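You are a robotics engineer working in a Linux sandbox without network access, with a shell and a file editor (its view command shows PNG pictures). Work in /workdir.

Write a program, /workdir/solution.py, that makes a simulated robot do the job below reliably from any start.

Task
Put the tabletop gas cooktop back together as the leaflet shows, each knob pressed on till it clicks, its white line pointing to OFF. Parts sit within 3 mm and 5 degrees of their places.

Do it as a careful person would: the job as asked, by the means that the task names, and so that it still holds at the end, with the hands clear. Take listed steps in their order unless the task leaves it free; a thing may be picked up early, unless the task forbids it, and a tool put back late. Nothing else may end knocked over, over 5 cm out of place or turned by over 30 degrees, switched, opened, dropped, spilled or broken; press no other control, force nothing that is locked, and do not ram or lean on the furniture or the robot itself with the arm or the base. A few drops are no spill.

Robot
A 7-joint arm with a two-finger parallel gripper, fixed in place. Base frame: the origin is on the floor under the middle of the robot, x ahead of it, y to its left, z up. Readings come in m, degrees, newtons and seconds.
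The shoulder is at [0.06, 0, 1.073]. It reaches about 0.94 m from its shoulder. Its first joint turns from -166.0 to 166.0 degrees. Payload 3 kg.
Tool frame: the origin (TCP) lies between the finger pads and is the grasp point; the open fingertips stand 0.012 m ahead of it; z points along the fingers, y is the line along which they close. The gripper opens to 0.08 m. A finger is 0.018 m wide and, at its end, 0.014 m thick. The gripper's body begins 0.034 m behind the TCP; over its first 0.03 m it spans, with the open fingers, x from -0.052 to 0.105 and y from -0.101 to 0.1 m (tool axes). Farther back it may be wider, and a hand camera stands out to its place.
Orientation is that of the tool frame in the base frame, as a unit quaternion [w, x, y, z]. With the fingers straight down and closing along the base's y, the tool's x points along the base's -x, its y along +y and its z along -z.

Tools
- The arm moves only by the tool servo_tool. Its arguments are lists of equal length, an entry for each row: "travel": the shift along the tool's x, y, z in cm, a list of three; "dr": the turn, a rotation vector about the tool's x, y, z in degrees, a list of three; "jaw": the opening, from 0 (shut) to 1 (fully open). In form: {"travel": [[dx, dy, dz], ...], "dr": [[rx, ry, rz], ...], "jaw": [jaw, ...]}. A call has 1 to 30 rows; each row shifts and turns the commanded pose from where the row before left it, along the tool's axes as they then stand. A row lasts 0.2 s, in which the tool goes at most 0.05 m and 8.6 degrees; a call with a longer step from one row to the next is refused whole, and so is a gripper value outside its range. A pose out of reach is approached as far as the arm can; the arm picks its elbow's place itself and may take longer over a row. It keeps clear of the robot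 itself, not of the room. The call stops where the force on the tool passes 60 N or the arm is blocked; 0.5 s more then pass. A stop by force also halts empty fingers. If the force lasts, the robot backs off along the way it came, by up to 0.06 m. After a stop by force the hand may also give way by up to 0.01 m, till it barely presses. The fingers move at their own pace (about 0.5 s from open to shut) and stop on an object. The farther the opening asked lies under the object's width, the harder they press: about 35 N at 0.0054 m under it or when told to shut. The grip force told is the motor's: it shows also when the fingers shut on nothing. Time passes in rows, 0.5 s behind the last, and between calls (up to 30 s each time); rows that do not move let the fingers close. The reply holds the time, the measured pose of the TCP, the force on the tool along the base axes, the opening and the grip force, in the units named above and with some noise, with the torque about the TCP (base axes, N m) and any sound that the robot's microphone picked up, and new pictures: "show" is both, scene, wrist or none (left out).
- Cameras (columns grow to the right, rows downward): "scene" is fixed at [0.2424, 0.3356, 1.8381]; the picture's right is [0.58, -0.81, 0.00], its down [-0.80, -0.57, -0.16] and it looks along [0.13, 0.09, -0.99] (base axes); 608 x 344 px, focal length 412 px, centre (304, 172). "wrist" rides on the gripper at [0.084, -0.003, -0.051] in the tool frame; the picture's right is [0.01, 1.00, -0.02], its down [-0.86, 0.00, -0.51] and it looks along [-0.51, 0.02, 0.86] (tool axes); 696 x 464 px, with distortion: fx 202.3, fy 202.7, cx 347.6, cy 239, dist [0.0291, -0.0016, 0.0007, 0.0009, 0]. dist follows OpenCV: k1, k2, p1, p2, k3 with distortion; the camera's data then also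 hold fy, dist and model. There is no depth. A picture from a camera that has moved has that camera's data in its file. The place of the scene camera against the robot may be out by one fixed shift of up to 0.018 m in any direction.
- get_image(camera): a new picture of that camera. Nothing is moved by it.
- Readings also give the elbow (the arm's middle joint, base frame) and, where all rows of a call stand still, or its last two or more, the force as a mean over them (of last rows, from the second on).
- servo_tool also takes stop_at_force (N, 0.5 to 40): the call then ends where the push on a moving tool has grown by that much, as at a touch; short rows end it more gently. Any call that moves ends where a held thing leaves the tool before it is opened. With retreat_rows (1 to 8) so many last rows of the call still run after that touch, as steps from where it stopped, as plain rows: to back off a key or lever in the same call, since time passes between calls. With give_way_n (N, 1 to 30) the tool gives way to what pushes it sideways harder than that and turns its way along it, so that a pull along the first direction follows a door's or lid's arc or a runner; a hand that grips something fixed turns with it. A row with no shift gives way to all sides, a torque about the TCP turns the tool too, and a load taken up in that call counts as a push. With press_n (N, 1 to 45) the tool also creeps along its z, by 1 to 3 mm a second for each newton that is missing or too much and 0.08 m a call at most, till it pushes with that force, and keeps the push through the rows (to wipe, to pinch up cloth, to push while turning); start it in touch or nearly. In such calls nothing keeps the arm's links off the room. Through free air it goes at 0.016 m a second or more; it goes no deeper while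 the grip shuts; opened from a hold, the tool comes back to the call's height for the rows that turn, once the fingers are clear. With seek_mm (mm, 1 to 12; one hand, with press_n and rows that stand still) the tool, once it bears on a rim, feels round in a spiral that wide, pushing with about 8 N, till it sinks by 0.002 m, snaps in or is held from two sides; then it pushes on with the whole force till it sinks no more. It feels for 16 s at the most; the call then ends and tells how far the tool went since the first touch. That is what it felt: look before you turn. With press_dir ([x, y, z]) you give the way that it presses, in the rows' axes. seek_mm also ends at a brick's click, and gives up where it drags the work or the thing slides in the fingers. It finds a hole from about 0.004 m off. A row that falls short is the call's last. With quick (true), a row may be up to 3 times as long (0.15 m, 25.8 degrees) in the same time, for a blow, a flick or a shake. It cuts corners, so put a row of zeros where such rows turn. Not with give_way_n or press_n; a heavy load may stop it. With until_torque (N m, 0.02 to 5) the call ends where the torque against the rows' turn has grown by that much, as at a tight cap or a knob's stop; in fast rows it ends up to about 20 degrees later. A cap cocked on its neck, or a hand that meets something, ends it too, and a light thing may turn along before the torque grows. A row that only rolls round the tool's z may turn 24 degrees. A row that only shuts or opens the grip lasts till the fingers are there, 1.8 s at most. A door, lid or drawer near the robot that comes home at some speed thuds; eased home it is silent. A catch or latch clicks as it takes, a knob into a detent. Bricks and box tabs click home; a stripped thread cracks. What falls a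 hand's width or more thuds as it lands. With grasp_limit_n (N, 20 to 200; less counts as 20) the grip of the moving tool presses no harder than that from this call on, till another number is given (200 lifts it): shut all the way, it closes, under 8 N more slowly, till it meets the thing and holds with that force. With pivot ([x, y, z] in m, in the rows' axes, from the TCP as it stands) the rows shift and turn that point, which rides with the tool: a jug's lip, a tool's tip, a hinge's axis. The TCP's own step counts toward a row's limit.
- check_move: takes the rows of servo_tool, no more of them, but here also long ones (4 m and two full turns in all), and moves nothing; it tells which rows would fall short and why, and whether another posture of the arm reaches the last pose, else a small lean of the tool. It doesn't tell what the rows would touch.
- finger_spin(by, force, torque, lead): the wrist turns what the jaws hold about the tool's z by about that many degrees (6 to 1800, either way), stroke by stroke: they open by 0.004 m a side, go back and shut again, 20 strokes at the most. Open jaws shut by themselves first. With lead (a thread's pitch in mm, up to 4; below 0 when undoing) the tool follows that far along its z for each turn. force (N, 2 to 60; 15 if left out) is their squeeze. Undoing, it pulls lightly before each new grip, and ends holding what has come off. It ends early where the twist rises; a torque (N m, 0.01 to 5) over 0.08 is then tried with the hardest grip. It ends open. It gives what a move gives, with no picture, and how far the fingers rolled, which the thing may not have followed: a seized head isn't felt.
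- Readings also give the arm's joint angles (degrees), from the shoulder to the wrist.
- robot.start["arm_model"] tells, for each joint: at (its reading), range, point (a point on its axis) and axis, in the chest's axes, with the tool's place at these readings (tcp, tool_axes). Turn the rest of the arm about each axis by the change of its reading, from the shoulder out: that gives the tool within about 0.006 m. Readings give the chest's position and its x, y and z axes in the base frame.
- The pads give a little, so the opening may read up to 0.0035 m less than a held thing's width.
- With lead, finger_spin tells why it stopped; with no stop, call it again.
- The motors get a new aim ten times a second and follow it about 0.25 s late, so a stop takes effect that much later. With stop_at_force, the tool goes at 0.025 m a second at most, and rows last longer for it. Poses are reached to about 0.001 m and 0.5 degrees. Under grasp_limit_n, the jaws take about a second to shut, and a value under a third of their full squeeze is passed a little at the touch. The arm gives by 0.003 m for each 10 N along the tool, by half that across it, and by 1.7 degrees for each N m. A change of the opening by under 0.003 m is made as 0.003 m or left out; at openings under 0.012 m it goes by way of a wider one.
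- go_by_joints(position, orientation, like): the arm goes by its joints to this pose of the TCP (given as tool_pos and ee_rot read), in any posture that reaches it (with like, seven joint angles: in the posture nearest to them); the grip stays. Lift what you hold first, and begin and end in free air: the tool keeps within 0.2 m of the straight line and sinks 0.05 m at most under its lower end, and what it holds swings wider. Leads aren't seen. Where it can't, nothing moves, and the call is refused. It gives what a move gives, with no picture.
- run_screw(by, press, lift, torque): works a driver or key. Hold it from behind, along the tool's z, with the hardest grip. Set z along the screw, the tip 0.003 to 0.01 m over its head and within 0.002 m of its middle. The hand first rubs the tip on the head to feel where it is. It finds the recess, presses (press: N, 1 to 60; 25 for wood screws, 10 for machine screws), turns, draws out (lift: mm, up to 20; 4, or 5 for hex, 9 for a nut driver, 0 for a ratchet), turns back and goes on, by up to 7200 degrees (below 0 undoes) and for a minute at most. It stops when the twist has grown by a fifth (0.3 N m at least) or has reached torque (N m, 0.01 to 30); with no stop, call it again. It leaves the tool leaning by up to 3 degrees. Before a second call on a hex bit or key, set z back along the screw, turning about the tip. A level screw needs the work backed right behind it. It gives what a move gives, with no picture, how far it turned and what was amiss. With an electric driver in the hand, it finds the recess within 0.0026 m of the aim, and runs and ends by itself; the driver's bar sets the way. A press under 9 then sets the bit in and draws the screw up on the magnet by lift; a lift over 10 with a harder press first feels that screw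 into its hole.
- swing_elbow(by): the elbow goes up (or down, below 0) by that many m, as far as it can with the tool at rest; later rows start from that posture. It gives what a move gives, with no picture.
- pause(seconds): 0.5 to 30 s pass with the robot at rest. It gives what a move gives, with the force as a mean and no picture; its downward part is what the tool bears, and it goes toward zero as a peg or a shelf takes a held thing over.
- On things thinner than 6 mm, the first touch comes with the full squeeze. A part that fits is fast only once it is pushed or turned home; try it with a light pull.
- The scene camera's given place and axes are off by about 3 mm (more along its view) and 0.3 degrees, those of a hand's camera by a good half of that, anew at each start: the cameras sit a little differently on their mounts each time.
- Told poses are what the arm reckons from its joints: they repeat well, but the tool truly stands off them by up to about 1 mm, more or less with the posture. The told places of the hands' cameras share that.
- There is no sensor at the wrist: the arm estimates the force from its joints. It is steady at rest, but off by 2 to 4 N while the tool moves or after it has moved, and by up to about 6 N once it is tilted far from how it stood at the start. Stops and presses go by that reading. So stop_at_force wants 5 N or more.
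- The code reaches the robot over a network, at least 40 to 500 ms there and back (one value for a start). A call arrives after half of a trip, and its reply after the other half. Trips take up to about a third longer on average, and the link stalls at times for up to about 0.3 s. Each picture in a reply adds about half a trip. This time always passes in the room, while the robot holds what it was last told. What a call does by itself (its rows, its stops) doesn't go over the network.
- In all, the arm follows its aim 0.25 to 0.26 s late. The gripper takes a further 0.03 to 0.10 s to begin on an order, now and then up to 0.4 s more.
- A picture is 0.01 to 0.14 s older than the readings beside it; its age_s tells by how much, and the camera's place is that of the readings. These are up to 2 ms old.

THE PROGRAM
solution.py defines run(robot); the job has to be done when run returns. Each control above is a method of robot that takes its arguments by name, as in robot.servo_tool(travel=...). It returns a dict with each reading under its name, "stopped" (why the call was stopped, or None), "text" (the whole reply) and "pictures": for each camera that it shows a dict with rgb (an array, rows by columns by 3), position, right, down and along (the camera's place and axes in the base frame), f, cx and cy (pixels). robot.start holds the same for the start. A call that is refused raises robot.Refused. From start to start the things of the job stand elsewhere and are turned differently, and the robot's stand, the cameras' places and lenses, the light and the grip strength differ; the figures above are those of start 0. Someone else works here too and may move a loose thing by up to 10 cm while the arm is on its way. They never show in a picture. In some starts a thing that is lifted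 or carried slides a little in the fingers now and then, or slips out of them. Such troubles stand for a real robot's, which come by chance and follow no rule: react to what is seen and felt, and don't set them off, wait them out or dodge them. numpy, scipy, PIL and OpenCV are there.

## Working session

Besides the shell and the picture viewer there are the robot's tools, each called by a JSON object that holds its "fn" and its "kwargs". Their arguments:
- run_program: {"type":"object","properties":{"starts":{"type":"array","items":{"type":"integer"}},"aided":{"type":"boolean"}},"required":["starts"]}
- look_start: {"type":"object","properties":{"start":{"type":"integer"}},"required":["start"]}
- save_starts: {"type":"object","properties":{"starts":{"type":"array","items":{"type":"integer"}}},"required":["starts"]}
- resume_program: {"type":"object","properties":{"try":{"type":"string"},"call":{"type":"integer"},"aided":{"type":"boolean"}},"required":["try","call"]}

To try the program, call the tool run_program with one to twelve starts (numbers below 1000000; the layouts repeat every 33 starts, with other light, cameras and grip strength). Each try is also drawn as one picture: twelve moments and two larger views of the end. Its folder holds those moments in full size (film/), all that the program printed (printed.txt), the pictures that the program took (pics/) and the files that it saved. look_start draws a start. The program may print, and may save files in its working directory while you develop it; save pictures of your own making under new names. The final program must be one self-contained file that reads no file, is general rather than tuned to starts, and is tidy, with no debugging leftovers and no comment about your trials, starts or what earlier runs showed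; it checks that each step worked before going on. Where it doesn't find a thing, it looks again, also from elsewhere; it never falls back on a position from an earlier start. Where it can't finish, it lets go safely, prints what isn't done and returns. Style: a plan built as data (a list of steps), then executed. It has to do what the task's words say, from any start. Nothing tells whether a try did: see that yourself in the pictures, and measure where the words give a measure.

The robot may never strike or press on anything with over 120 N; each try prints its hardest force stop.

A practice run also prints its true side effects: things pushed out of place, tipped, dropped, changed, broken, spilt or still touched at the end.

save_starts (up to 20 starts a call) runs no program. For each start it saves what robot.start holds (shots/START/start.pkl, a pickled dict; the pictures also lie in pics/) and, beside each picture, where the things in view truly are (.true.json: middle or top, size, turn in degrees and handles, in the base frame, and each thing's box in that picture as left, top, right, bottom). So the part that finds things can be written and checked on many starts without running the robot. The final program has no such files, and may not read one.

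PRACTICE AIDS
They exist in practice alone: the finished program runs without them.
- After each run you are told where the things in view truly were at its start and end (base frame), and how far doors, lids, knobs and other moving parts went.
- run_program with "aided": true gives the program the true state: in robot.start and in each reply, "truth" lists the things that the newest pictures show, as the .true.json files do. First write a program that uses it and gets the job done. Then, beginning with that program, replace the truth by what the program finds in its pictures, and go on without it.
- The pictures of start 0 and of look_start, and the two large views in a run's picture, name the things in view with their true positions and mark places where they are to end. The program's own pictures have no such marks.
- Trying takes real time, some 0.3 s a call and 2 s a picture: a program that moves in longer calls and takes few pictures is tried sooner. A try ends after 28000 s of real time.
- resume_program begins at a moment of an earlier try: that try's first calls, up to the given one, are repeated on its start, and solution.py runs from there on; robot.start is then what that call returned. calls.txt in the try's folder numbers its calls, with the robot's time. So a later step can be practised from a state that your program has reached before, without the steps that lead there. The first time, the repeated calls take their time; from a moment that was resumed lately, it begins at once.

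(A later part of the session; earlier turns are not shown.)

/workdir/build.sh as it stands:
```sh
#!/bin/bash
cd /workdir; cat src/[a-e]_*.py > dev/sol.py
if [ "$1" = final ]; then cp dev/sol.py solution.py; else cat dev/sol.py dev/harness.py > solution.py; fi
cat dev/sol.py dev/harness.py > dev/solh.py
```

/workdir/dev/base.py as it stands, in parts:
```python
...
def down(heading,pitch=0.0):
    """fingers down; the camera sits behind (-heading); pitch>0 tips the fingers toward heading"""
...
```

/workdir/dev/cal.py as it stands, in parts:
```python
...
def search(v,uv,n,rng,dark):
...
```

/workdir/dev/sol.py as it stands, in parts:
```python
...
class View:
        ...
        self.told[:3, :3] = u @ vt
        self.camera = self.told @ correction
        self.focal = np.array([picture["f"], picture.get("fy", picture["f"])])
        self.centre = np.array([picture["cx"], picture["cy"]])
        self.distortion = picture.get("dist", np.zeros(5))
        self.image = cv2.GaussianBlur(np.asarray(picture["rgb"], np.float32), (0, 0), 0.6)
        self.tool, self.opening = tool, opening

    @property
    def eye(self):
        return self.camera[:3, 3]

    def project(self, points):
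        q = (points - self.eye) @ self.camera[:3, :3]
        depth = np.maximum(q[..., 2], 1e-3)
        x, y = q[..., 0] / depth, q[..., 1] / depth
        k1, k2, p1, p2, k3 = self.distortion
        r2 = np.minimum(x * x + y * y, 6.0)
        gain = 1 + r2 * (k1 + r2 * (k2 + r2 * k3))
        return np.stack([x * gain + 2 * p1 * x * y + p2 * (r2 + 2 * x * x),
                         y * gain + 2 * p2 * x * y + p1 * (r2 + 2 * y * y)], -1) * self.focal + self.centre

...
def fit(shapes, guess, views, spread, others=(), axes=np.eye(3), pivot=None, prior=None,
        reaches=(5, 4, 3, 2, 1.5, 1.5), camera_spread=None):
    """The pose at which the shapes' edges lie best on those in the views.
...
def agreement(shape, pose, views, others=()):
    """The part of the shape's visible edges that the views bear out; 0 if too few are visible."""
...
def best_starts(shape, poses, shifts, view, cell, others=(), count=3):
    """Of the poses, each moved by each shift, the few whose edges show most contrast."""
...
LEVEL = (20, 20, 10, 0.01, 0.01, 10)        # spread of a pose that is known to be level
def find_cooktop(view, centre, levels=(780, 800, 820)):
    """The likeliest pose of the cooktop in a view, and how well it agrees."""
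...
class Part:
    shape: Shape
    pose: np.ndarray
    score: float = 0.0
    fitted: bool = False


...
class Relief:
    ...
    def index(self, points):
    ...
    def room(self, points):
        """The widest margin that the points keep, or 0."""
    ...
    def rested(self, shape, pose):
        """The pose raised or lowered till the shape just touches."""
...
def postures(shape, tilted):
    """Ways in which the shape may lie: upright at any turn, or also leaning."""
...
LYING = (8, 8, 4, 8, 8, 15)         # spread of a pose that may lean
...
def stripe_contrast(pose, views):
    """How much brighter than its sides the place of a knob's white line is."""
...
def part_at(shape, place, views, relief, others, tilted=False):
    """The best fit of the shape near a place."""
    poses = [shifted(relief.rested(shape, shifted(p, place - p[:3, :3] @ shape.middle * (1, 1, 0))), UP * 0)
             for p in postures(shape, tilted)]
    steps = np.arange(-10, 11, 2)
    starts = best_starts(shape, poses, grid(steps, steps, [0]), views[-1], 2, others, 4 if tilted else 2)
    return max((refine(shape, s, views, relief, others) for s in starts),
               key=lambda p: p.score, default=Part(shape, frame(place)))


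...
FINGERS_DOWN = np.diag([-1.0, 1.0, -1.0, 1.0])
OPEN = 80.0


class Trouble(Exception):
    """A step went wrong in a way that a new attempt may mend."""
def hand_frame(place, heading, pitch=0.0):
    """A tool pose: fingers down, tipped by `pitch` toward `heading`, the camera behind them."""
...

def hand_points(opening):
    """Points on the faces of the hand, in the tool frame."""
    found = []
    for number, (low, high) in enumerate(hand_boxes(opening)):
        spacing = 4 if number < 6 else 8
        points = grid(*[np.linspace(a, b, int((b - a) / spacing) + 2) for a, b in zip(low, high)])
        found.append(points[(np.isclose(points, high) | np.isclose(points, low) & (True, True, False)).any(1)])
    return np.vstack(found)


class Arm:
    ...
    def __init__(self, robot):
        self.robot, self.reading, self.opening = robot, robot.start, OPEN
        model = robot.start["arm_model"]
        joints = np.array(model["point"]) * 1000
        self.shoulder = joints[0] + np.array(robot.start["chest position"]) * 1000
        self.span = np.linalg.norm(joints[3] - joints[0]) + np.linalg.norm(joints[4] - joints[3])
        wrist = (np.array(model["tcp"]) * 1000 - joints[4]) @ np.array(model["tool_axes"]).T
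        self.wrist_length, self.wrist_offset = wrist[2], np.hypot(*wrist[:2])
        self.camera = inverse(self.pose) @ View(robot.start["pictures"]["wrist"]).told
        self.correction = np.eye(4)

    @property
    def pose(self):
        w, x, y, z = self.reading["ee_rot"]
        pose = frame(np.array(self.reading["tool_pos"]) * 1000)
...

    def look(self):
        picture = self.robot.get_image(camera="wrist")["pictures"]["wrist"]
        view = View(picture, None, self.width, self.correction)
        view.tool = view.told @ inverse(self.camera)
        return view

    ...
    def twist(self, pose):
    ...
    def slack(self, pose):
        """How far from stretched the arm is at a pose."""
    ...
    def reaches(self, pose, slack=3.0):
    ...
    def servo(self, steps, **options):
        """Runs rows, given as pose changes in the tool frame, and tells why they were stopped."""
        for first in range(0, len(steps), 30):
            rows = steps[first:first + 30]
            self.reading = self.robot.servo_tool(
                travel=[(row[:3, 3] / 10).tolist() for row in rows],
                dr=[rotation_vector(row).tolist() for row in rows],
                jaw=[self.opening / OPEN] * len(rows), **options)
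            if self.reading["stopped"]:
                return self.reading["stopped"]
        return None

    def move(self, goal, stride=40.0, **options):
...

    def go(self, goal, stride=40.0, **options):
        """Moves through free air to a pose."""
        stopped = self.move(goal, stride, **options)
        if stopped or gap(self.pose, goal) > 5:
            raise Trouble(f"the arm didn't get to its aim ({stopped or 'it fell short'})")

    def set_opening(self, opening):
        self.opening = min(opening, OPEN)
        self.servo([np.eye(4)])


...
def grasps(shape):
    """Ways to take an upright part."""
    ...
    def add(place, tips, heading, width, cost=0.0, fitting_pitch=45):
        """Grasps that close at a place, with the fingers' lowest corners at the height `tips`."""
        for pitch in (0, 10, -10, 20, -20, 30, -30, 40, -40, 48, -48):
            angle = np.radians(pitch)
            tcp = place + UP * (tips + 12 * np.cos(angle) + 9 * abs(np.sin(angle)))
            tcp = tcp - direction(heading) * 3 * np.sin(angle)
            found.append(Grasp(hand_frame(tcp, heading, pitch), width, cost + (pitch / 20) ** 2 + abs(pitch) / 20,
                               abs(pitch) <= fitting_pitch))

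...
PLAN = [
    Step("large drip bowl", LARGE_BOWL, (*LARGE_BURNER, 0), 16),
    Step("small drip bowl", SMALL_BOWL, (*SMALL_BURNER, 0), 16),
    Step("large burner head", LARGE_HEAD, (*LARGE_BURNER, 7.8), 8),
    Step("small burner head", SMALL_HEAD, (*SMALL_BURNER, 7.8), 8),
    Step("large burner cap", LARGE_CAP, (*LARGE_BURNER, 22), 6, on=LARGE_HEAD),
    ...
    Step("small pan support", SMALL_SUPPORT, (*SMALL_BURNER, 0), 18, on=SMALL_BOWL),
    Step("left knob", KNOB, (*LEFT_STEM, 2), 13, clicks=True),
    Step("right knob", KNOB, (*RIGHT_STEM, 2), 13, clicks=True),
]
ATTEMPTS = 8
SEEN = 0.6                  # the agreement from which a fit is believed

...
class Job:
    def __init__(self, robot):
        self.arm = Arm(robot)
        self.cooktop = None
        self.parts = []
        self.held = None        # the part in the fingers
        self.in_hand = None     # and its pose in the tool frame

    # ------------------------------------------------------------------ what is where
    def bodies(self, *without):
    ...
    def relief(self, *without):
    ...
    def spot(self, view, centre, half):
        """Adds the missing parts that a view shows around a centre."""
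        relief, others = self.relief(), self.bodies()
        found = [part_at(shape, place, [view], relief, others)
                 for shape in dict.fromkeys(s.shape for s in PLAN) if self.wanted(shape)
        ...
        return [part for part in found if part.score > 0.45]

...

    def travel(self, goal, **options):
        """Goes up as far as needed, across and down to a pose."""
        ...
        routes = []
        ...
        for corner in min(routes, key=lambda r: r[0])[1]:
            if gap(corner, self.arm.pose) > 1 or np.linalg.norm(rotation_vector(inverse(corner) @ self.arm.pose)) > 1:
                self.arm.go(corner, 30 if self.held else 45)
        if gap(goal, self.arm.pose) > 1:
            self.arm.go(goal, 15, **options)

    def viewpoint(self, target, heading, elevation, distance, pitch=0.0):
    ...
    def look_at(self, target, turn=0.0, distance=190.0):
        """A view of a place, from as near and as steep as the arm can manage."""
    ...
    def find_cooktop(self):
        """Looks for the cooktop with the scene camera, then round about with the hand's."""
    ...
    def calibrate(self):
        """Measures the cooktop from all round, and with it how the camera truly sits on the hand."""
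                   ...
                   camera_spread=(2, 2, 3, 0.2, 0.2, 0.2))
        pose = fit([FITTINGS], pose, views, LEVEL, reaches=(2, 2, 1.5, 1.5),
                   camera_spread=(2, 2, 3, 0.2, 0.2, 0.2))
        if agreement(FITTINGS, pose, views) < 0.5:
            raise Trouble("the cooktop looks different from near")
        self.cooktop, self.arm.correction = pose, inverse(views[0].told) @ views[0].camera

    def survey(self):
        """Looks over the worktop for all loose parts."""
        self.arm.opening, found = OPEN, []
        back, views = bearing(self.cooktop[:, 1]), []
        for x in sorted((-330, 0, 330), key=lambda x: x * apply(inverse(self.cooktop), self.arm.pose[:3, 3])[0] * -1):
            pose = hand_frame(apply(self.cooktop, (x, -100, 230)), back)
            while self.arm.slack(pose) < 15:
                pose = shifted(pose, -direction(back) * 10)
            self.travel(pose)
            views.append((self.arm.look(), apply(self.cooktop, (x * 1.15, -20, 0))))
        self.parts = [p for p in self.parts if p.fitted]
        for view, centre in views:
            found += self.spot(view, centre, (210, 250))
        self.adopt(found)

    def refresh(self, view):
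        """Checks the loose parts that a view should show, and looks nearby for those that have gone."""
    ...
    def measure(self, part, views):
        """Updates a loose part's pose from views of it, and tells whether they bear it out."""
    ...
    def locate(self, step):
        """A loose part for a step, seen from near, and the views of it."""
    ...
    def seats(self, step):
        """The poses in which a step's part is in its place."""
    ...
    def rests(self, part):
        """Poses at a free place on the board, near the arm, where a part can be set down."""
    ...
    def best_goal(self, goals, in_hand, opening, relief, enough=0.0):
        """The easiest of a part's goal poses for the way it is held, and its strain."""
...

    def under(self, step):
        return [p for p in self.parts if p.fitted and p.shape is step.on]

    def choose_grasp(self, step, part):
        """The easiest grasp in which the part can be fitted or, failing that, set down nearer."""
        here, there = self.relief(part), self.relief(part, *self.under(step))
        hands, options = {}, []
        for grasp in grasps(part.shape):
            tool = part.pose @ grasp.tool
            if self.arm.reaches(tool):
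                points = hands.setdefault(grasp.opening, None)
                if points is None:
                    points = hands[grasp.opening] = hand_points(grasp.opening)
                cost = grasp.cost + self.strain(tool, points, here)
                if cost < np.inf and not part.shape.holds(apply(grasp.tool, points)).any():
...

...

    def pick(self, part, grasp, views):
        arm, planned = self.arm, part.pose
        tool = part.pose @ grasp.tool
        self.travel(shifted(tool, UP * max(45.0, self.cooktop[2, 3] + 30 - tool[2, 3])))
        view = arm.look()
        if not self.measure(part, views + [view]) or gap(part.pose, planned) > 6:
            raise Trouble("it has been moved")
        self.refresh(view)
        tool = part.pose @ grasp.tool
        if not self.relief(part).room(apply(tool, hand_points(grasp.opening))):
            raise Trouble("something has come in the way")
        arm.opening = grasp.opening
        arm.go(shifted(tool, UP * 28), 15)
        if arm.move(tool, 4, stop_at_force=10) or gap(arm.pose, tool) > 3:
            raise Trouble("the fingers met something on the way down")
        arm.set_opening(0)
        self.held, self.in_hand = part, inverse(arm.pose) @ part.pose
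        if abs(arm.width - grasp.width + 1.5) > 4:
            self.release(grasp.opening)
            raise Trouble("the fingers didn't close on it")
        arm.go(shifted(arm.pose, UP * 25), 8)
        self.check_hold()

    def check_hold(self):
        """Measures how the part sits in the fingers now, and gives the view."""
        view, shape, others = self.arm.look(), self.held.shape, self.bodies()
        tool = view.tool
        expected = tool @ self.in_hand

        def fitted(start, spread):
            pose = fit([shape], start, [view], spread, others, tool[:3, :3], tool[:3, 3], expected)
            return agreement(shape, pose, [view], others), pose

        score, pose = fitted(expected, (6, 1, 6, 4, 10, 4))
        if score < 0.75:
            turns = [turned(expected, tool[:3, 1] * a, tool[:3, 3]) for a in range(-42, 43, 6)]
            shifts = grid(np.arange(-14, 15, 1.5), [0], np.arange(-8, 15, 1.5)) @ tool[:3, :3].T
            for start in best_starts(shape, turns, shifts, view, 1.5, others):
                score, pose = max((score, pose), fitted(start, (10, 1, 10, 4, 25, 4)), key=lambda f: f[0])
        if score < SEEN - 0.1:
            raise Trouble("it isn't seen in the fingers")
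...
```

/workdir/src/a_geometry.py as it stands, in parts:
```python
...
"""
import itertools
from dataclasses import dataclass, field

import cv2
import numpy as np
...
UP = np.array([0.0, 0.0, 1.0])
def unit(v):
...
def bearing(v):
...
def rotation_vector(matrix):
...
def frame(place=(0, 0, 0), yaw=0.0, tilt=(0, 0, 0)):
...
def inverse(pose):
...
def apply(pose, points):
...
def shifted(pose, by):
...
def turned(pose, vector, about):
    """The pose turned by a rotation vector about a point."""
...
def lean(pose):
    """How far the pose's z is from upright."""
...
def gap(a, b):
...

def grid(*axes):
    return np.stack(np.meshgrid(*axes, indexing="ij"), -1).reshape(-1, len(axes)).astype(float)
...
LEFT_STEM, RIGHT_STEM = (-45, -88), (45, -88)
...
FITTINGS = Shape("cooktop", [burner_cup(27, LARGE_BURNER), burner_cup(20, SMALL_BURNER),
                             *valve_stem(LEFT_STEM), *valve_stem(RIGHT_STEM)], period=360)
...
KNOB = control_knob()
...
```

```bash
cd /workdir && tail -n +150 runs/006_start3/printed.txt | cut -c1-260; cat shots/3/pics/*wrist*.true.json | head -c 600; ls runs/006_start3/film runs/006_start3/pics | head -40
```

```text
      [235] servo_tool {'stop_at_force': 10} ['stops so far: 1, the hardest at 60 N'] [-1.1, 1.1, 0.7]
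      [236] servo_tool {} ['mean force: [-1.16, 1.07, 0.75]', 'stops so far: 1, the hardest at 60 N'] [-1.1, 1.1, 0.8]
      [237] servo_tool {} ['stops so far: 1, the hardest at 60 N'] [-0.9, -1.0, 0.2]
  [238 t=317 cpu=0.0] check_hold w=12.5 score 0.86 d=[ 0.3 -0.  -1.1] r=[-0.  -0.8  0.1] ERR [-0.1 -0.7  1.3] tilt 0.5/0 dyaw 0.4
      [239] servo_tool {} ['stops so far: 1, the hardest at 60 N'] [-1.2, -0.2, 1.4]
      [240] servo_tool {} ['stops so far: 1, the hardest at 60 N'] [1.6, -0.3, 1.7]
  [241 t=322 cpu=0.0] check_hold w=12.5 score 0.82 d=[-0.1 -0.   0.1] r=[ 0.1 -0.1  0.3] ERR [-0.1  0.1  1. ] tilt 0.5/0 dyaw -0.3
      [242] servo_tool {} ['stops so far: 1, the hardest at 60 N'] [-2.3, 1.1, 1.6]
  [243 t=324 cpu=0.0] check_hold w=12.5 score 0.87 d=[ 1.  -0.  -0.6] r=[0.1 3.5 0. ] ERR [-0.2 -0.4  1.5] tilt 3.5/1 dyaw 0.1
  [243 t=324 cpu=0.0] aim goal [-0.2 -0.2] off [ 0.7 -0.2 18.9] twist 0
      [244] servo_tool {} ['stops so far: 1, the hardest at 60 N'] [-2.8, -0.3, 1.6]
      [245] servo_tool {'stop_at_force': 8} ['stops so far: 1, the hardest at 60 N', "stopped in row 9: the force on the tool changed by as much as was asked; the commanded pose now lies on the row's line, as far along as the tool got"] [-2.6, 0.4, 3.3]
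      [246] servo_tool {'press_n': 45, 'press_dir': [0.04737534200513583, -0.001997490127635216, 0.9988751608700089]} ['mean force: [-7.68, -7.6, 37.86]', 'heard: snap', 'stops so far: 1, the hardest at 60 N'] [-9.3, -9.2, 44.3]
t: 330.7
tool_pos: [0.3962, 0.4064, 0.8175]
ee_rot: [0.027, -0.427, 0.904, 0.013]
contact_force: [-9.3, -9.2, 44.3]
mean force: [-7.68, -7.6, 37.86]
ft_torque: [-0.2, 0.01, 0.04]
width: 0.0125
finger_force: 28.7
joint angles: [34.4, 23.0, 14.3, 133.3, -14.6, 21.7, 10.3]
elbow: [0.2111, 0.1281, 1.3329]
joints allow a turn about the tool's z of: [160.0, -250.0]
chest position: [-0.0005, -0.0008, 1.0729]
chest axes: [[1.0, 0.0, 0.0007], [0.0, 1.0, 0.0008], [-0.0007, -0.0008, 1.0]]
heard: snap
stops so far: 1, the hardest at 60 N
  [246] release at [ 44.8 -86.7   1.2] yaw -0 lean 0.9 F [-9.3, -9.2, 44.3]
      [247] servo_tool {} ['mean force: [-2.83, 0.28, 5.85]', 'stops so far: 1, the hardest at 60 N'] [-2.2, 0.5, 5.8]
      [248] servo_tool {} ['stops so far: 1, the hardest at 60 N'] [-1.9, 0.5, 0.6]
right knob: the arm didn't get to its aim (it fell short)
Traceback (most recent call last):
  File "solution.py", line 1337, in run
    try: _run(_R)
         ~~~~^^^^
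  File "solution.py", line 1283, in run
    job.install(step)
    ~~~~~~~~~~~^^^^^^
  File "solution.py", line 1268, in install
    self.place(step)
    ~~~~~~~~~~^^^^^^
  File "solution.py", line 1240, in place
    self.release(opening)
    ~~~~~~~~~~~~^^^^^^^^^
  File "solution.py", line 1331, in _release
    print(f'  [{len(_R.log)}] release',_loc(self,self.arm.pose@self.in_hand),'F',self.arm.reading['contact_force']); return _rel(self,*a,**k)
                                                                                                                            ~~~~^^^^^^^^^^^^^
  File "solution.py", line 1197, in release
    self.arm.go(shifted(self.arm.pose, UP * 30), 10)
    ~~~~~~~~~~~^^^^^^^^^^^^^^^^^^^^^^^^^^^^^^^^^^^^^
  File "solution.py", line 800, in go
    raise Trouble(f"the arm didn't get to its aim ({stopped or 'it fell short'})")
<run_path>.Trouble: the arm didn't get to its aim (it fell short)

cpu 20.940815251 calls 248
{"time_s": 0.0, "things": [{"name": "large drip bowl", "centre": [0.089, 0.601, 0.751], "size": [0.128, 0.128, 0.018], "yaw": -40.0, "tilt": 0, "foot_top_z": [0.742, 0.76]}, {"name": "large burner head", "centre": [0.348, 0.341, 0.752], "size": [0.058, 0.058, 0.02], "yaw": -52.0, "tilt": 0, "foot_top_z": [0.742, 0.762], "box": [465, -19, 529, 32]}, {"name": "large burner cap", "centre": [0.168, 0.465, 0.75], "size": [0.058, 0.058, 0.016], "yaw": -36.0, "tilt": 0, "foot_top_z": [0.742, 0.758]}, {"name": "large pan support", "centre": [0.195, 0.743, 0.768], "size": [0.145, 0.145, 0.052], "yaw": runs/006_start3/film:
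00_0s.png
01_12s.png
02_47s.png
03_63s.png
04_89s.png
05_107s.png
06_137s.png
07_163s.png
08_203s.png
09_239s.png
10_296s.png
11_334s.png

runs/006_start3/pics:
000_scene.json
000_scene.png
000_wrist.json
000_wrist.png
001_scene.json
001_scene.png
005_wrist.json
005_wrist.png
007_wrist.json
007_wrist.png
010_wrist.json
010_wrist.png
012_wrist.json
012_wrist.png
015_wrist.json
015_wrist.png
019_wrist.json
019_wrist.png
021_wrist.json
021_wrist.png
025_wrist.json
025_wrist.png
029_wrist.json
029_wrist.png
031_wrist.json
```

View /workdir/runs/006_start3/film.png

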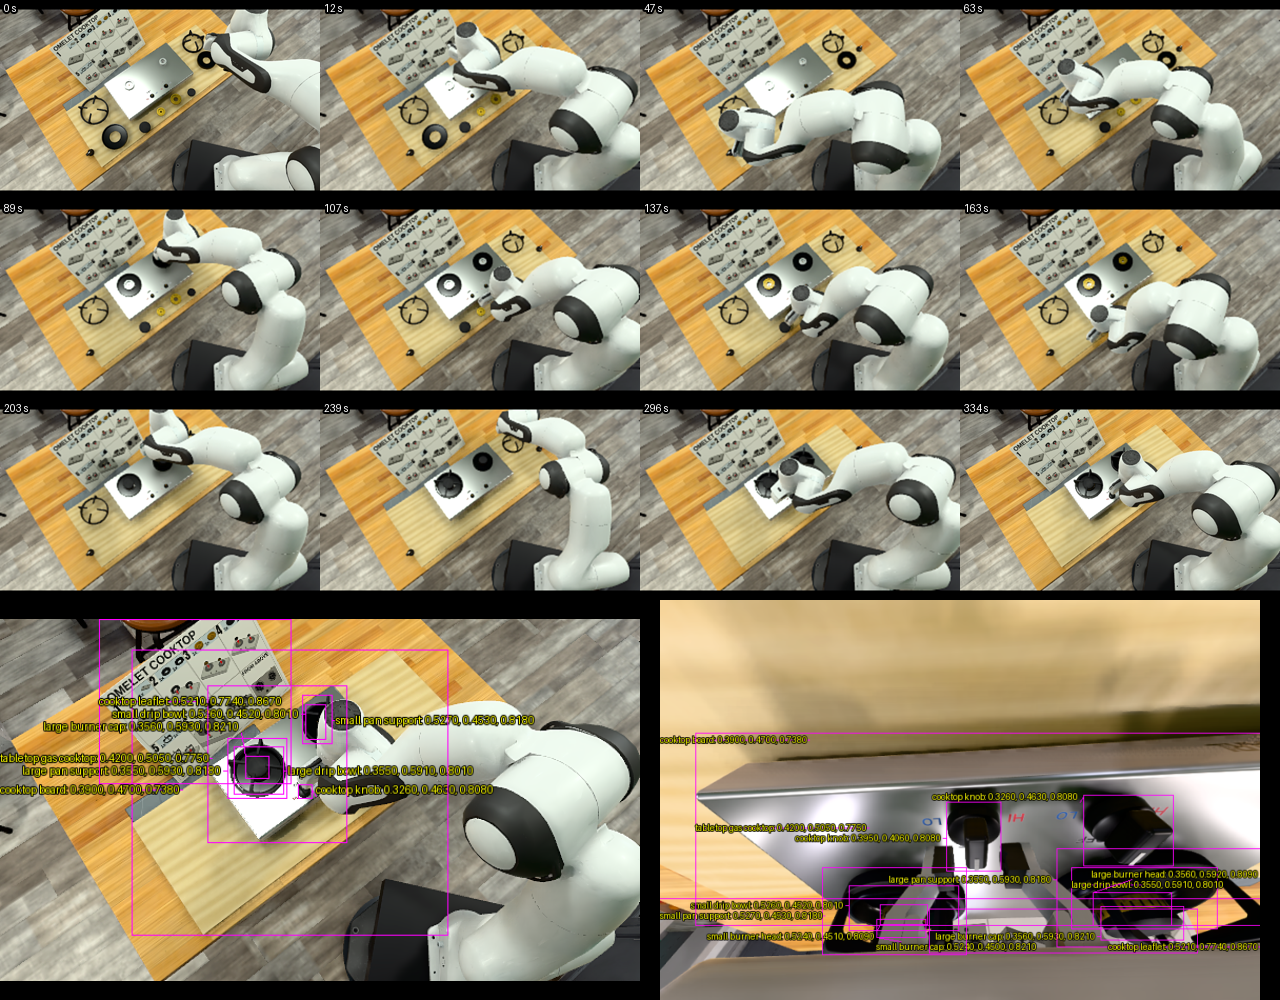

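```bash
cd /workdir && ls runs/006_start3/ ; find . -name log.pkl; sed -n '57,64p;218,226p;243,249p' runs/006_start3/calls.txt | cut -c1-400
```

```text
calls.txt
film
film.png
pics
printed.txt
solution.py
57 90.3 s get_image
58 91.7 s servo_tool
59 91.8 s get_image
60 92.9 s servo_tool
61 96.0 s servo_tool
62 96.9 s servo_tool
63 98.4 s servo_tool
64 99.8 s servo_tool
218 287.7 s servo_tool
219 288.0 s get_image
220 289.0 s servo_tool
221 291.5 s servo_tool
222 293.4 s servo_tool
223 294.3 s servo_tool
224 295.8 s servo_tool
225 297.2 s servo_tool
226 302.5 s servo_tool
243 324.1 s get_image
244 325.4 s servo_tool
245 328.0 s servo_tool
246 330.7 s servo_tool
247 332.2 s servo_tool
248 333.6 s servo_tool
```

```bash
cd /workdir && ls dev; nproc; free -g
```

```text
base.py
cal.py
cal1.pkl
cal1.py
cal2.py
cal3.py
e1.py
e2.py
e3.py
geo.py
harness.py
leaf.py
mont.py
sol.py
solh.py
t1.py
2
               total        used        free      shared  buff/cache   available
Mem:               3           0           3           0           0           3
Swap:              0           0           0
```

```bash
cd /workdir && python - <<'EOF'
import re
p='src/d_arm.py'; s=open(p).read()
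s=s.replace('''        self.correction = np.eye(4)

    @property
    def pose(self):''','''        self.correction = np.eye(4)
        self.clicks = 0             # how many have been heard

    @property
    def pose(self):''')
s=s.replace('''    def look(self):''','''    @property
    def push(self):
        """The force with which the tool bears down."""
        return self.reading["contact_force"][2]

    def look(self):''')
s=s.replace('''            if self.reading["stopped"]:
                return self.reading["stopped"]
''','''            self.clicks += bool(re.search(r"heard:.*(snap|click)", self.reading["text"]))
            if self.reading["stopped"]:
                return self.reading["stopped"]
''')
a=s.index('    def go(self'); b=s.index('    def set_opening')
s=s[:a]+'''    def go(self, goal, stride=40.0, within=2.5, **options):
        """Moves through free air to a pose, and makes up for what it falls short."""
        for _ in range(3):
            stopped = self.move(goal, stride, **options)
            if stopped:
                raise Trouble(f"the arm was stopped: {stopped}")
            if gap(self.pose, goal) < within:
                return
        if gap(self.pose, goal) > 5:
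            raise Trouble("the arm didn't get to its aim")

    def feel(self, goal, force=7.0):
        """Creeps toward a pose, and tells whether it met something on the way."""
        return bool(self.move(goal, 1.5, stop_at_force=force))

'''+s[b:]
open(p,'w').write(s)

p='src/a_geometry.py'; s=open(p).read()
s=s.replace('''import itertools
from dataclasses import dataclass, field
''','''import itertools
import re
from dataclasses import dataclass
''')
s=s.replace('''def grid(*axes):''','''def angle_between(a, b):
    return float(np.linalg.norm(rotation_vector(inverse(a) @ b)))


def grid(*axes):''')
open(p,'w').write(s)

p='src/c_world.py'; s=open(p).read()
s=s.replace('''    score: float = 0.0
    fitted: bool = False
''','''    score: float = 0.0
    fitted: object = None   # the step by which it was put in its place
''')
s=s.replace('''    poses = [shifted(relief.rested(shape, shifted(p, place - p[:3, :3] @ shape.middle * (1, 1, 0))), UP * 0)
             for p in postures(shape, tilted)]''','''    poses = [relief.rested(shape, shifted(p, place - p[:3, :3] @ shape.middle))
             for p in postures(shape, tilted)]''')
open(p,'w').write(s)

p='src/e_job.py'; s=open(p).read()
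s=s.replace('(*LEFT_STEM, 2), 13','(*LEFT_STEM, 3), 12').replace('(*RIGHT_STEM, 2), 13','(*RIGHT_STEM, 3), 12')
s=s.replace('''        self.in_hand = None     # and its pose in the tool frame
''','''        self.in_hand = None     # its pose in the tool frame
        self.grip = 0.0         # and the opening at which it was taken
''')
s=s.replace('''"""Adds the missing parts that a view shows around a centre."""''','''"""What may be missing parts in a view, around a centre."""''')
s=s.replace('''            if gap(corner, self.arm.pose) > 1 or np.linalg.norm(rotation_vector(inverse(corner) @ self.arm.pose)) > 1:''','''            if gap(corner, self.arm.pose) > 1 or angle_between(corner, self.arm.pose) > 1:''')
s=s.replace('''    def travel(self, goal, **options):''','''    def travel(self, goal):''')
s=s.replace('''            self.arm.go(goal, 15, **options)
''','''            self.arm.go(goal, 15, stop_at_force=12)
''')
s=s.replace('''        pose = fit([FITTINGS], pose, views, LEVEL, reaches=(2, 2, 1.5, 1.5),
                   camera_spread=(2, 2, 3, 0.2, 0.2, 0.2))
        if agreement(FITTINGS, pose, views) < 0.5:
            raise Trouble("the cooktop looks different from near")
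        self.cooktop, self.arm.correction = pose, inverse(views[0].told) @ views[0].camera
''','''        if agreement(FITTINGS, pose, views) < 0.5:
            raise Trouble("the cooktop looks different from near")
        self.cooktop = pose
        pose = shifted(pose, UP * (self.feel_plate() - pose[2, 3]))
        self.cooktop = fit([FITTINGS], pose, views, (20, 20, 0.1, 0.01, 0.01, 10), reaches=(4, 3, 2, 2, 1.5, 1.5),
                           camera_spread=(2, 2, 3, 0.2, 0.2, 0.2))
        self.arm.correction = inverse(views[0].told) @ views[0].camera

    def feel_plate(self):
        """The height of the plate, felt with the fingertips."""
        pose = hand_frame(apply(self.cooktop, (0, -50, FINGERTIPS + 9)), bearing(self.cooktop[:, 1]))
        self.arm.opening = 14
        self.travel(pose)
        if not self.arm.feel(shifted(pose, -UP * 19), 6):
            raise Trouble("the plate isn't felt where it is seen")
        return self.arm.pose[2, 3] - FINGERTIPS
''')
s=s.replace('''        back, views = bearing(self.cooktop[:, 1]), []
        for x in sorted((-330, 0, 330), key=lambda x: x * apply(inverse(self.cooktop), self.arm.pose[:3, 3])[0] * -1):
''','''        back, views = bearing(self.cooktop[:, 1]), []
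        on_the_left = apply(inverse(self.cooktop), self.arm.pose[:3, 3])[0] < 0
        for x in (-330, 0, 330) if on_the_left else (330, 0, -330):
''')
s=s.replace('''        hands, options = {}, []
        for grasp in grasps(part.shape):
            tool = part.pose @ grasp.tool
            if self.arm.reaches(tool):
                points = hands.setdefault(grasp.opening, None)
                if points is None:
                    points = hands[grasp.opening] = hand_points(grasp.opening)
''','''        options = []
        for grasp in grasps(part.shape):
            tool = part.pose @ grasp.tool
            if self.arm.reaches(tool):
                points = hand_points(grasp.opening)
''')
a=s.index('    def pick(self')
s=s[:a]+'''    def pick(self, part, grasp, views):
        arm, planned = self.arm, part.pose
        tool = part.pose @ grasp.tool
        self.travel(shifted(tool, UP * max(45.0, self.cooktop[2, 3] + 30 - tool[2, 3])))
        view = arm.look()
        if not self.measure(part, views + [view]) or gap(part.pose, planned) > 6:
            raise Trouble("it has been moved")
        self.refresh(view)
        tool = part.pose @ grasp.tool
        if not self.relief(part).room(apply(tool, hand_points(grasp.opening))):
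            raise Trouble("something has come in the way")
        arm.opening = grasp.opening
        arm.go(shifted(tool, UP * 22), 15, within=1.2, stop_at_force=12)
        if arm.move(tool, 3, stop_at_force=9) and gap(arm.pose, tool) > 2.5:
            raise Trouble("the fingers met something on the way down")
        arm.set_opening(0)
        if abs(arm.width - grasp.width + 0.5) > 2.5:
            arm.set_opening(grasp.opening)
            raise Trouble("the fingers didn't close on it")
        self.held, self.in_hand, self.grip = part, inverse(arm.pose) @ part.pose, arm.width
        arm.go(shifted(arm.pose, UP * 25), 8)
        self.check_hold()

    def check_hold(self):
        """Measures how the part sits in the fingers now, and gives the view."""
        view, shape, others = self.arm.look(), self.held.shape, self.bodies()
        tool = view.tool
        expected = tool @ self.in_hand

        def fitted(start, spread, handicap):
            pose = fit([shape], start, [view], spread, others, tool[:3, :3], tool[:3, 3], expected)
            return agreement(shape, pose, [view], others) - handicap, pose

        fits = [fitted(expected, (4, 1, 4, 0.4, 0.4, 0.4), 0), fitted(expected, (6, 1, 6, 4, 10, 4), 0.03)]
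        if max(f[0] for f in fits) < 0.75:
            turns = [turned(expected, tool[:3, 1] * a, tool[:3, 3]) for a in range(-42, 43, 6)]
            shifts = grid(np.arange(-14, 15, 1.5), [0], np.arange(-8, 15, 1.5)) @ tool[:3, :3].T
            fits += [fitted(start, (10, 1, 10, 4, 25, 4), 0.05)
                     for start in best_starts(shape, turns, shifts, view, 1.5, others)]
        score, pose = max(fits, key=lambda f: f[0])
        if score < SEEN - 0.15:
            raise Trouble("it isn't seen in the fingers")
        self.in_hand = inverse(tool) @ pose
        return view

    # ------------------------------------------------------------------ putting down

    def tool_over(self, goal, height):
        """The pose of the tool at which the held part is at a height over a goal."""
        return shifted(goal, UP * height) @ inverse(self.in_hand)

    def miss(self, goal):
        """How far the held part is beside, and how far over, a goal."""
        error = (self.arm.pose @ self.in_hand - goal)[:3, 3]
        return np.hypot(*error[:2]), error[2]

    def release(self):
        part, self.held = self.held, None
        part.pose = self.arm.pose @ self.in_hand
        self.arm.set_opening(self.grip + 14)
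        self.arm.go(shifted(self.arm.pose, UP * 30), 10)

    def set_down(self):
        """Puts the held part on a free place of the board."""
        goal = self.best_goal(self.rests(self.held), self.in_hand, self.grip + 14, self.relief())[1]
        if goal is None:
            raise Trouble("there is no room to set it down")
        self.travel(self.tool_over(goal, 25))
        self.check_hold()
        self.arm.go(self.tool_over(goal, 8), 10, stop_at_force=12)
        self.arm.feel(self.tool_over(goal, -5))
        self.release()

    def under(self, step):
        return [p for p in self.parts if p.fitted and p.shape is step.on]

    def aim(self, step, goal, view):
        """The goal, moved to where a view shows the thing that the part has to go into or round."""
        under = self.under(step)
        base = under[0].pose if under else self.cooktop
        others = self.bodies(*under)[0 if under else 1:] + [(self.held.shape, view.tool @ self.in_hand)]
        seen = fit([step.on], base, [view], (1, 1, 0.3, 0.01, 0.01, 0.05), others, reaches=(3, 2, 1.5))
        centre = apply(seen, step.seat)
        if under:
            off = (apply(self.cooktop, step.seat) - seen[:3, 3]) * (1, 1, 0)
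            centre = seen[:3, 3] + unit(off) * min(np.linalg.norm(off), PLAY)
        return shifted(goal, (centre - goal[:3, 3]) * (1, 1, 0))

    def place(self, step):
        """Brings the held part over its seat, lowers it in and lets go."""
        arm = self.arm
        goal = self.best_goal(self.seats(step), self.in_hand, self.grip + 14, self.relief(*self.under(step)))[1]
        if goal is None:
            raise Trouble("it can't be fitted as it is held")
        self.travel(self.tool_over(goal, step.entry + 22))
        self.check_hold()
        for _ in range(4):
            arm.go(self.tool_over(goal, step.entry + 5), 8, stop_at_force=12)
            goal = self.aim(step, goal, self.check_hold())
            if self.miss(goal)[0] < 1.5:
                break
        arm.go(self.tool_over(goal, step.entry + 2), 4, within=0.7, stop_at_force=12)
        clicks = arm.clicks
        self.lower(goal, step.clicks)
        if step.clicks:
            self.press_home(clicks)
        self.release()

    def lower(self, goal, guided):
        """Lowers the held part till it rests, and sets it again where it is off its middle."""
        for last in (False, False, True):
            self.arm.feel(self.tool_over(goal, -6))
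            self.check_hold()
            beside, over = self.miss(goal)
            if over > (6 if guided else 3) or lean(self.arm.pose @ self.in_hand) > 5:
                raise Trouble("it didn't sink into its seat")
            if guided or last or beside < 0.9:
                return
            self.arm.move(shifted(self.arm.pose, UP * 2.5), 3, stop_at_force=10)
            self.arm.move(self.tool_over(goal, 2), 1, stop_at_force=10)

    def press_home(self, clicks):
        """Presses the held knob on, a little harder each time, till one more click is heard."""
        arm, start, depth = self.arm, self.arm.pose, 0.0
        free = min(arm.push, 3.0)
        while arm.clicks == clicks and arm.push - free < 50 and depth < 30:
            stride = 2.0 if arm.push - free < 40 else 1.0
            if arm.move(shifted(arm.pose, -UP * stride), 1.1):
                depth = 0.0
                break
            depth += stride
        arm.move(shifted(arm.pose, UP * (depth - (start - arm.pose)[2, 3])), 5)
        if arm.clicks == clicks and not arm.feel(shifted(arm.pose, UP * 6), 6):
            raise Trouble("it didn't click")

    def sits(self, step, part, views):
        """Whether views show a part in its place; if so, its pose is noted."""
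        others = self.bodies(part)
        seat = min(self.seats(step), key=lambda s: angle_between(s, part.pose))
        flat = fit([part.shape], seat, views, (2, 2, 0.3, 0.2, 0.2, 3), others, reaches=(4, 3, 2, 1.5))
        free = fit([part.shape], flat, views, LYING, others)
        score = agreement(part.shape, flat, views, others)
        good = (score > max(SEEN - 0.1, agreement(part.shape, free, views, others) - 0.12)
                and gap(flat, seat) < 2.6 and angle_between(flat, seat) < 4
                and (part.shape is not KNOB or stripe_contrast(flat, views) > stripe_contrast(flat @ frame(yaw=180), views)))
        if good:
            part.pose, part.score = flat, score
        return good

    def confirm(self, step, part):
        """Looks whether a part that was let go sits in its place, from another side if in doubt."""
        seat, views = apply(self.cooktop, step.seat), []
        for turn in (0, 60):
            views.append(self.look_at(seat, turn, 140 + part.shape.radius))
            if self.sits(step, part, views):
                part.fitted = step
                return
        part.fitted = None
        raise Trouble("it doesn't sit in its place")

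    # ------------------------------------------------------------------ the steps

    def prepare(self):
        self.find_cooktop()
        self.calibrate()
        self.survey()

    def install(self, step):
        while not self.held:
            part, views = self.locate(step)
            grasp, fits = self.choose_grasp(step, part)
            self.pick(part, grasp, views)
            if not fits:
                self.set_down()
                raise Trouble("it had to be set down for a better grasp")
        part = self.held
        self.place(step)
        self.confirm(step, part)

    def recover(self):
        """Frees the hand after trouble, and notes where a part that has slipped out went."""
        arm = self.arm
        if self.held:
            arm.servo([np.eye(4)] * 2)
            if arm.width < self.grip - 2.5:
                part, self.held = self.held, None
                part.pose = self.relief(part).rested(part.shape, arm.pose @ self.in_hand)
        if self.cooktop is not None and arm.pose[2, 3] < self.cooktop[2, 3] + 80:
            arm.move(shifted(arm.pose, UP * 30), 8, stop_at_force=15)

    def attempt(self, name, action, *arguments):
        """Does something, anew after each trouble, and tells whether it worked."""
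        for _ in range(ATTEMPTS):
            try:
                action(*arguments)
                return True
            except (Trouble, self.arm.robot.Refused) as trouble:
                print(f"{name}: {trouble}")
                self.recover()
        return False

    def open_steps(self):
        return [step for step in PLAN if not any(p.fitted is step for p in self.parts)]

    def withdraw(self):
        """Puts down what is still held and takes the hand clear."""
        arm = self.arm
        if self.held and not self.attempt("setting down", self.set_down) and self.held:
            arm.move(shifted(arm.pose, -UP * 200), 5, stop_at_force=8)
            self.release()
        if self.cooktop is not None:
            arm.move(shifted(arm.pose, UP * max(0.0, self.cooktop[2, 3] + 200 - arm.pose[2, 3])))


def run(robot):
    job = Job(robot)
    if job.attempt("finding the cooktop", job.prepare):
        for step in PLAN:
            if not job.attempt(step.name, job.install, step):
                break
    job.withdraw()
    for step in job.open_steps():
        print(f"not done: {step.name}")
'''
s=s.replace('''    def under(self, step):
        return [p for p in self.parts if p.fitted and p.shape is step.on]

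    def choose_grasp''','''    def choose_grasp''')
s=s.replace('''SEEN = 0.6 ''','''PLAY = 0.9                  # how far off the middle of what it rests on a part may be set
SEEN = 0.6 ''')
s=s.replace("tips + 12 * np.cos(angle)","tips + FINGERTIPS * np.cos(angle)")
open(p,'w').write(s)

p='src/d_arm.py'; s=open(p).read()
s=s.replace('OPEN = 80.0\n','OPEN = 80.0\nFINGERTIPS = 12.0               # ahead of the TCP\n')
s=s.replace('''def hand_points(opening):''','''@functools.lru_cache(maxsize=32)
def hand_points(opening):''')
open(p,'w').write(s)
p='src/a_geometry.py'; s=open(p).read()
s=s.replace('import itertools\n','import functools\nimport itertools\n')
open(p,'w').write(s)
EOF
cat > dev/harness.py <<'EOF'


# ======================= development harness =======================
import pickle as _pk, time as _tm, traceback as _tb
np.set_printoptions(precision=1, suppress=True, linewidth=170)
_SKIP=('t','tool_pos','ee_rot','contact_force','ft_torque','width','finger_force','joint angles','elbow','chest position','chest axes','taken','mean force','stops so far')
class _Rec:
    def __init__(s, robot):
        s.r=robot; s.start=robot.start; s.Refused=robot.Refused; s.log=[]; s.truth=robot.start.get('truth'); s.t=0; s.known={}; s.job=None; s.fmax=0
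        s.note(s.truth)
    def note(s,truth):
        for t in truth or []:
            c=np.array(t['centre'])*1000; key=t['name']
            if key=='cooktop knob':
                continue
            old=s.known.get(key); s.known[key]=t
            held=s.job and s.job.held and _name(s.job.held.shape)==key
            if held: t['held']=True
            if old is not None and not held and not old.get('held') and (np.linalg.norm(np.array(old['centre'])*1000-c)>3 or abs(old['tilt']-t['tilt'])>3):
                print(f'      [{len(s.log)}] !!MOVED',key,old['centre'],old['tilt'],'->',t['centre'],t['tilt'])
    def __getattr__(s, name):
        def call(**kw):
            out=getattr(s.r,name)(**kw); s.log.append((name,kw,{k:v for k,v in out.items() if k!='pictures'}))
            if out.get('truth'): s.truth=out['truth']; s.note(s.truth)
            s.t=out.get('t',s.t)
            if 'contact_force' in out: s.fmax=max(s.fmax,np.linalg.norm(out['contact_force']))
            extra=[l[:170] for l in out['text'].split('\n') if l.split(':')[0] not in _SKIP and not l.startswith('joints allow') and 'as much as was asked' not in l]
            if extra: print(f'      [{len(s.log)}] ##',name,{k:v for k,v in kw.items() if k not in('travel','dr','jaw')},extra,out.get('contact_force'),out.get('width'))
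            return out
        return call
def _name(shape):
    return 'cooktop knob' if shape is KNOB else next(s.name for s in PLAN if s.shape is shape)
def _err(shape,pose):
    T=[t for t in (_R.truth or []) if t['name']==_name(shape)]
    if not T: return ''
    c=apply(pose,shape.middle); t=min(T,key=lambda t:np.linalg.norm(np.array(t['centre'])*1000-c))
    per=shape.period or 1e-9
    return f"ERR {c-np.array(t['centre'])*1000} tilt {lean(pose):.1f}/{t['tilt']}"+(f" dyaw {(bearing(pose[:,0])-t['yaw']+per/2)%per-per/2:.1f}" if shape.period else '')
def _loc(job,pose):
    l=inverse(job.cooktop)@pose; return f"at {l[:3,3]} yaw {bearing(l[:,0]):.0f} lean {lean(l):.1f}"
def _wrap(name,after):
    f=getattr(Job,name,None)
    if f is None: return
    def g(self,*a,**k):
        _R.job=self
        t=_tm.process_time(); before=None if self.in_hand is None else self.in_hand.copy()
        out=f(self,*a,**k)
        print(f'  [{len(_R.log)} t={_R.t:.0f} cpu={_tm.process_time()-t:.1f}] {name}',after(self,a,out,before)); return out
    setattr(Job,name,g)
def _hold(j,a,o,b):
    d=j.in_hand@inverse(b); sl=' !!SLIDE' if np.linalg.norm(apply(j.in_hand,j.held.shape.middle)-apply(b,j.held.shape.middle))>2.2 or np.linalg.norm(rotation_vector(d))>3 else ''
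    return f"w={j.arm.width:.1f} score {agreement(j.held.shape,o.tool@j.in_hand,[o],j.bodies()):.2f} d={j.in_hand[:3,3]-b[:3,3]} r={rotation_vector(d)} {_err(j.held.shape,o.tool@j.in_hand)} {_loc(j,o.tool@j.in_hand)}{sl}"
def _truez():
    t=_R.known.get('cooktop board'); return '' if t is None else f"true z {t['foot_top_z'][1]*1000+50:.0f}"
_wrap('find_cooktop',lambda j,a,o,b:f"{j.cooktop[:3,3]} {bearing(j.cooktop[:,0]):.2f}")
_wrap('feel_plate',lambda j,a,o,b:f"{o:.1f} seen {j.cooktop[2,3]:.1f} {_truez()}")
_wrap('calibrate',lambda j,a,o,b:f"{j.cooktop[:3,3]} {bearing(j.cooktop[:,0]):.2f} cam {j.arm.correction[:3,3]} {rotation_vector(j.arm.correction)*10}/10deg")
_wrap('survey',lambda j,a,o,b:''.join(f"\n      {_name(p.shape)} {p.score:.2f} {_loc(j,p.pose)} {_err(p.shape,p.pose)}" for p in j.parts if not p.fitted))
_wrap('measure',lambda j,a,o,b:f"{_name(a[0].shape)} {o} {a[0].score:.2f} {_loc(j,a[0].pose)} {_err(a[0].shape,a[0].pose)}")
_wrap('choose_grasp',lambda j,a,o,b:f"w={o[0].width:.0f} cost {o[0].cost:.1f} fits={o[1]} at {o[0].tool[:3,3]} twist {j.arm.twist(a[1].pose@o[0].tool):.0f} tilt {lean(a[1].pose@o[0].tool@FINGERS_DOWN):.0f} slack {j.arm.slack(a[1].pose@o[0].tool):.0f}")
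_wrap('check_hold',_hold)
_wrap('aim',lambda j,a,o,b:f"goal {(inverse(j.cooktop)@o)[:2,3]-a[0].seat[:2]} off {(j.arm.pose@j.in_hand-o)[:3,3]} twist {j.arm.twist(j.arm.pose):.0f} slack {j.arm.slack(j.arm.pose):.0f}")
_wrap('sits',lambda j,a,o,b:f"{a[0].name} {o} {a[1].score:.2f} off {(inverse(j.cooktop)@a[1].pose)[:3,3]-a[0].seat} {_err(a[1].shape,a[1].pose)}")
_wrap('press_home',lambda j,a,o,b:' '.join(f"{l[2]['tool_pos'][2]*1000-j.cooktop[2,3]:.1f}:{l[2]['contact_force'][2]:.0f}{'*' if 'heard' in l[2]['text'] else ''}" for l in _R.log[-12:] if 'tool_pos' in l[2]))
_rel=Job.release
def _release(self,*a,**k):
    print(f'  [{len(_R.log)}] release',_loc(self,self.arm.pose@self.in_hand),'F',self.arm.reading['contact_force']); return _rel(self,*a,**k)
Job.release=_release
def _final():
    j=_R.job
    if j is None or j.cooktop is None or not _R.truth: return
    pose=hand_frame(apply(j.cooktop,(0,-110,230)),bearing(j.cooktop[:,1]))
    j.arm.move(pose); _R.get_image(camera='wrist'); out=[]; ok=True
    for s in PLAN:
        want=apply(j.cooktop,s.seat+s.shape.middle); T=[t for t in _R.truth if t['name']==_name(s.shape)]
        if not T: out.append(s.name+' unseen'); ok=False; continue
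        t=min(T,key=lambda t:np.linalg.norm(np.array(t['centre'])*1000-want)); e=np.array(t['centre'])*1000-want; per=s.shape.period or 1e-9
        dy=(t['yaw']-bearing(j.cooktop[:,0])+per/2)%per-per/2
        ok&=np.linalg.norm(e)<3 and t['tilt']<5 and abs(dy)<5
        out.append(f"{np.hypot(*e[:2]):.1f}/{e[2]:.0f}"+(f"/t{t['tilt']}" if t['tilt'] else '')+(f"/y{dy:.0f}" if s.shape.period else ''))
    print('FINAL','OK' if ok and j.arm.clicks>=2 else 'BAD',' '.join(out),'clicks',j.arm.clicks)
_run=run
def run(robot):
    global _R
    _R=_Rec(robot)
    try: _run(_R); _final()
    except Exception: print(_tb.format_exc())
    finally:
        _pk.dump(({k:v for k,v in robot.start.items() if k!='pictures'},_R.log),open('log.pkl','wb'))
        print('END cpu',round(_tm.process_time()),'calls',len(_R.log),'t',round(_R.t),'fmax',round(_R.fmax))
EOF
./build.sh && python -c "import solution" && python -m pyflakes dev/sol.py 2>&1 | head
```

```text
python3.13: No module named pyflakes
```

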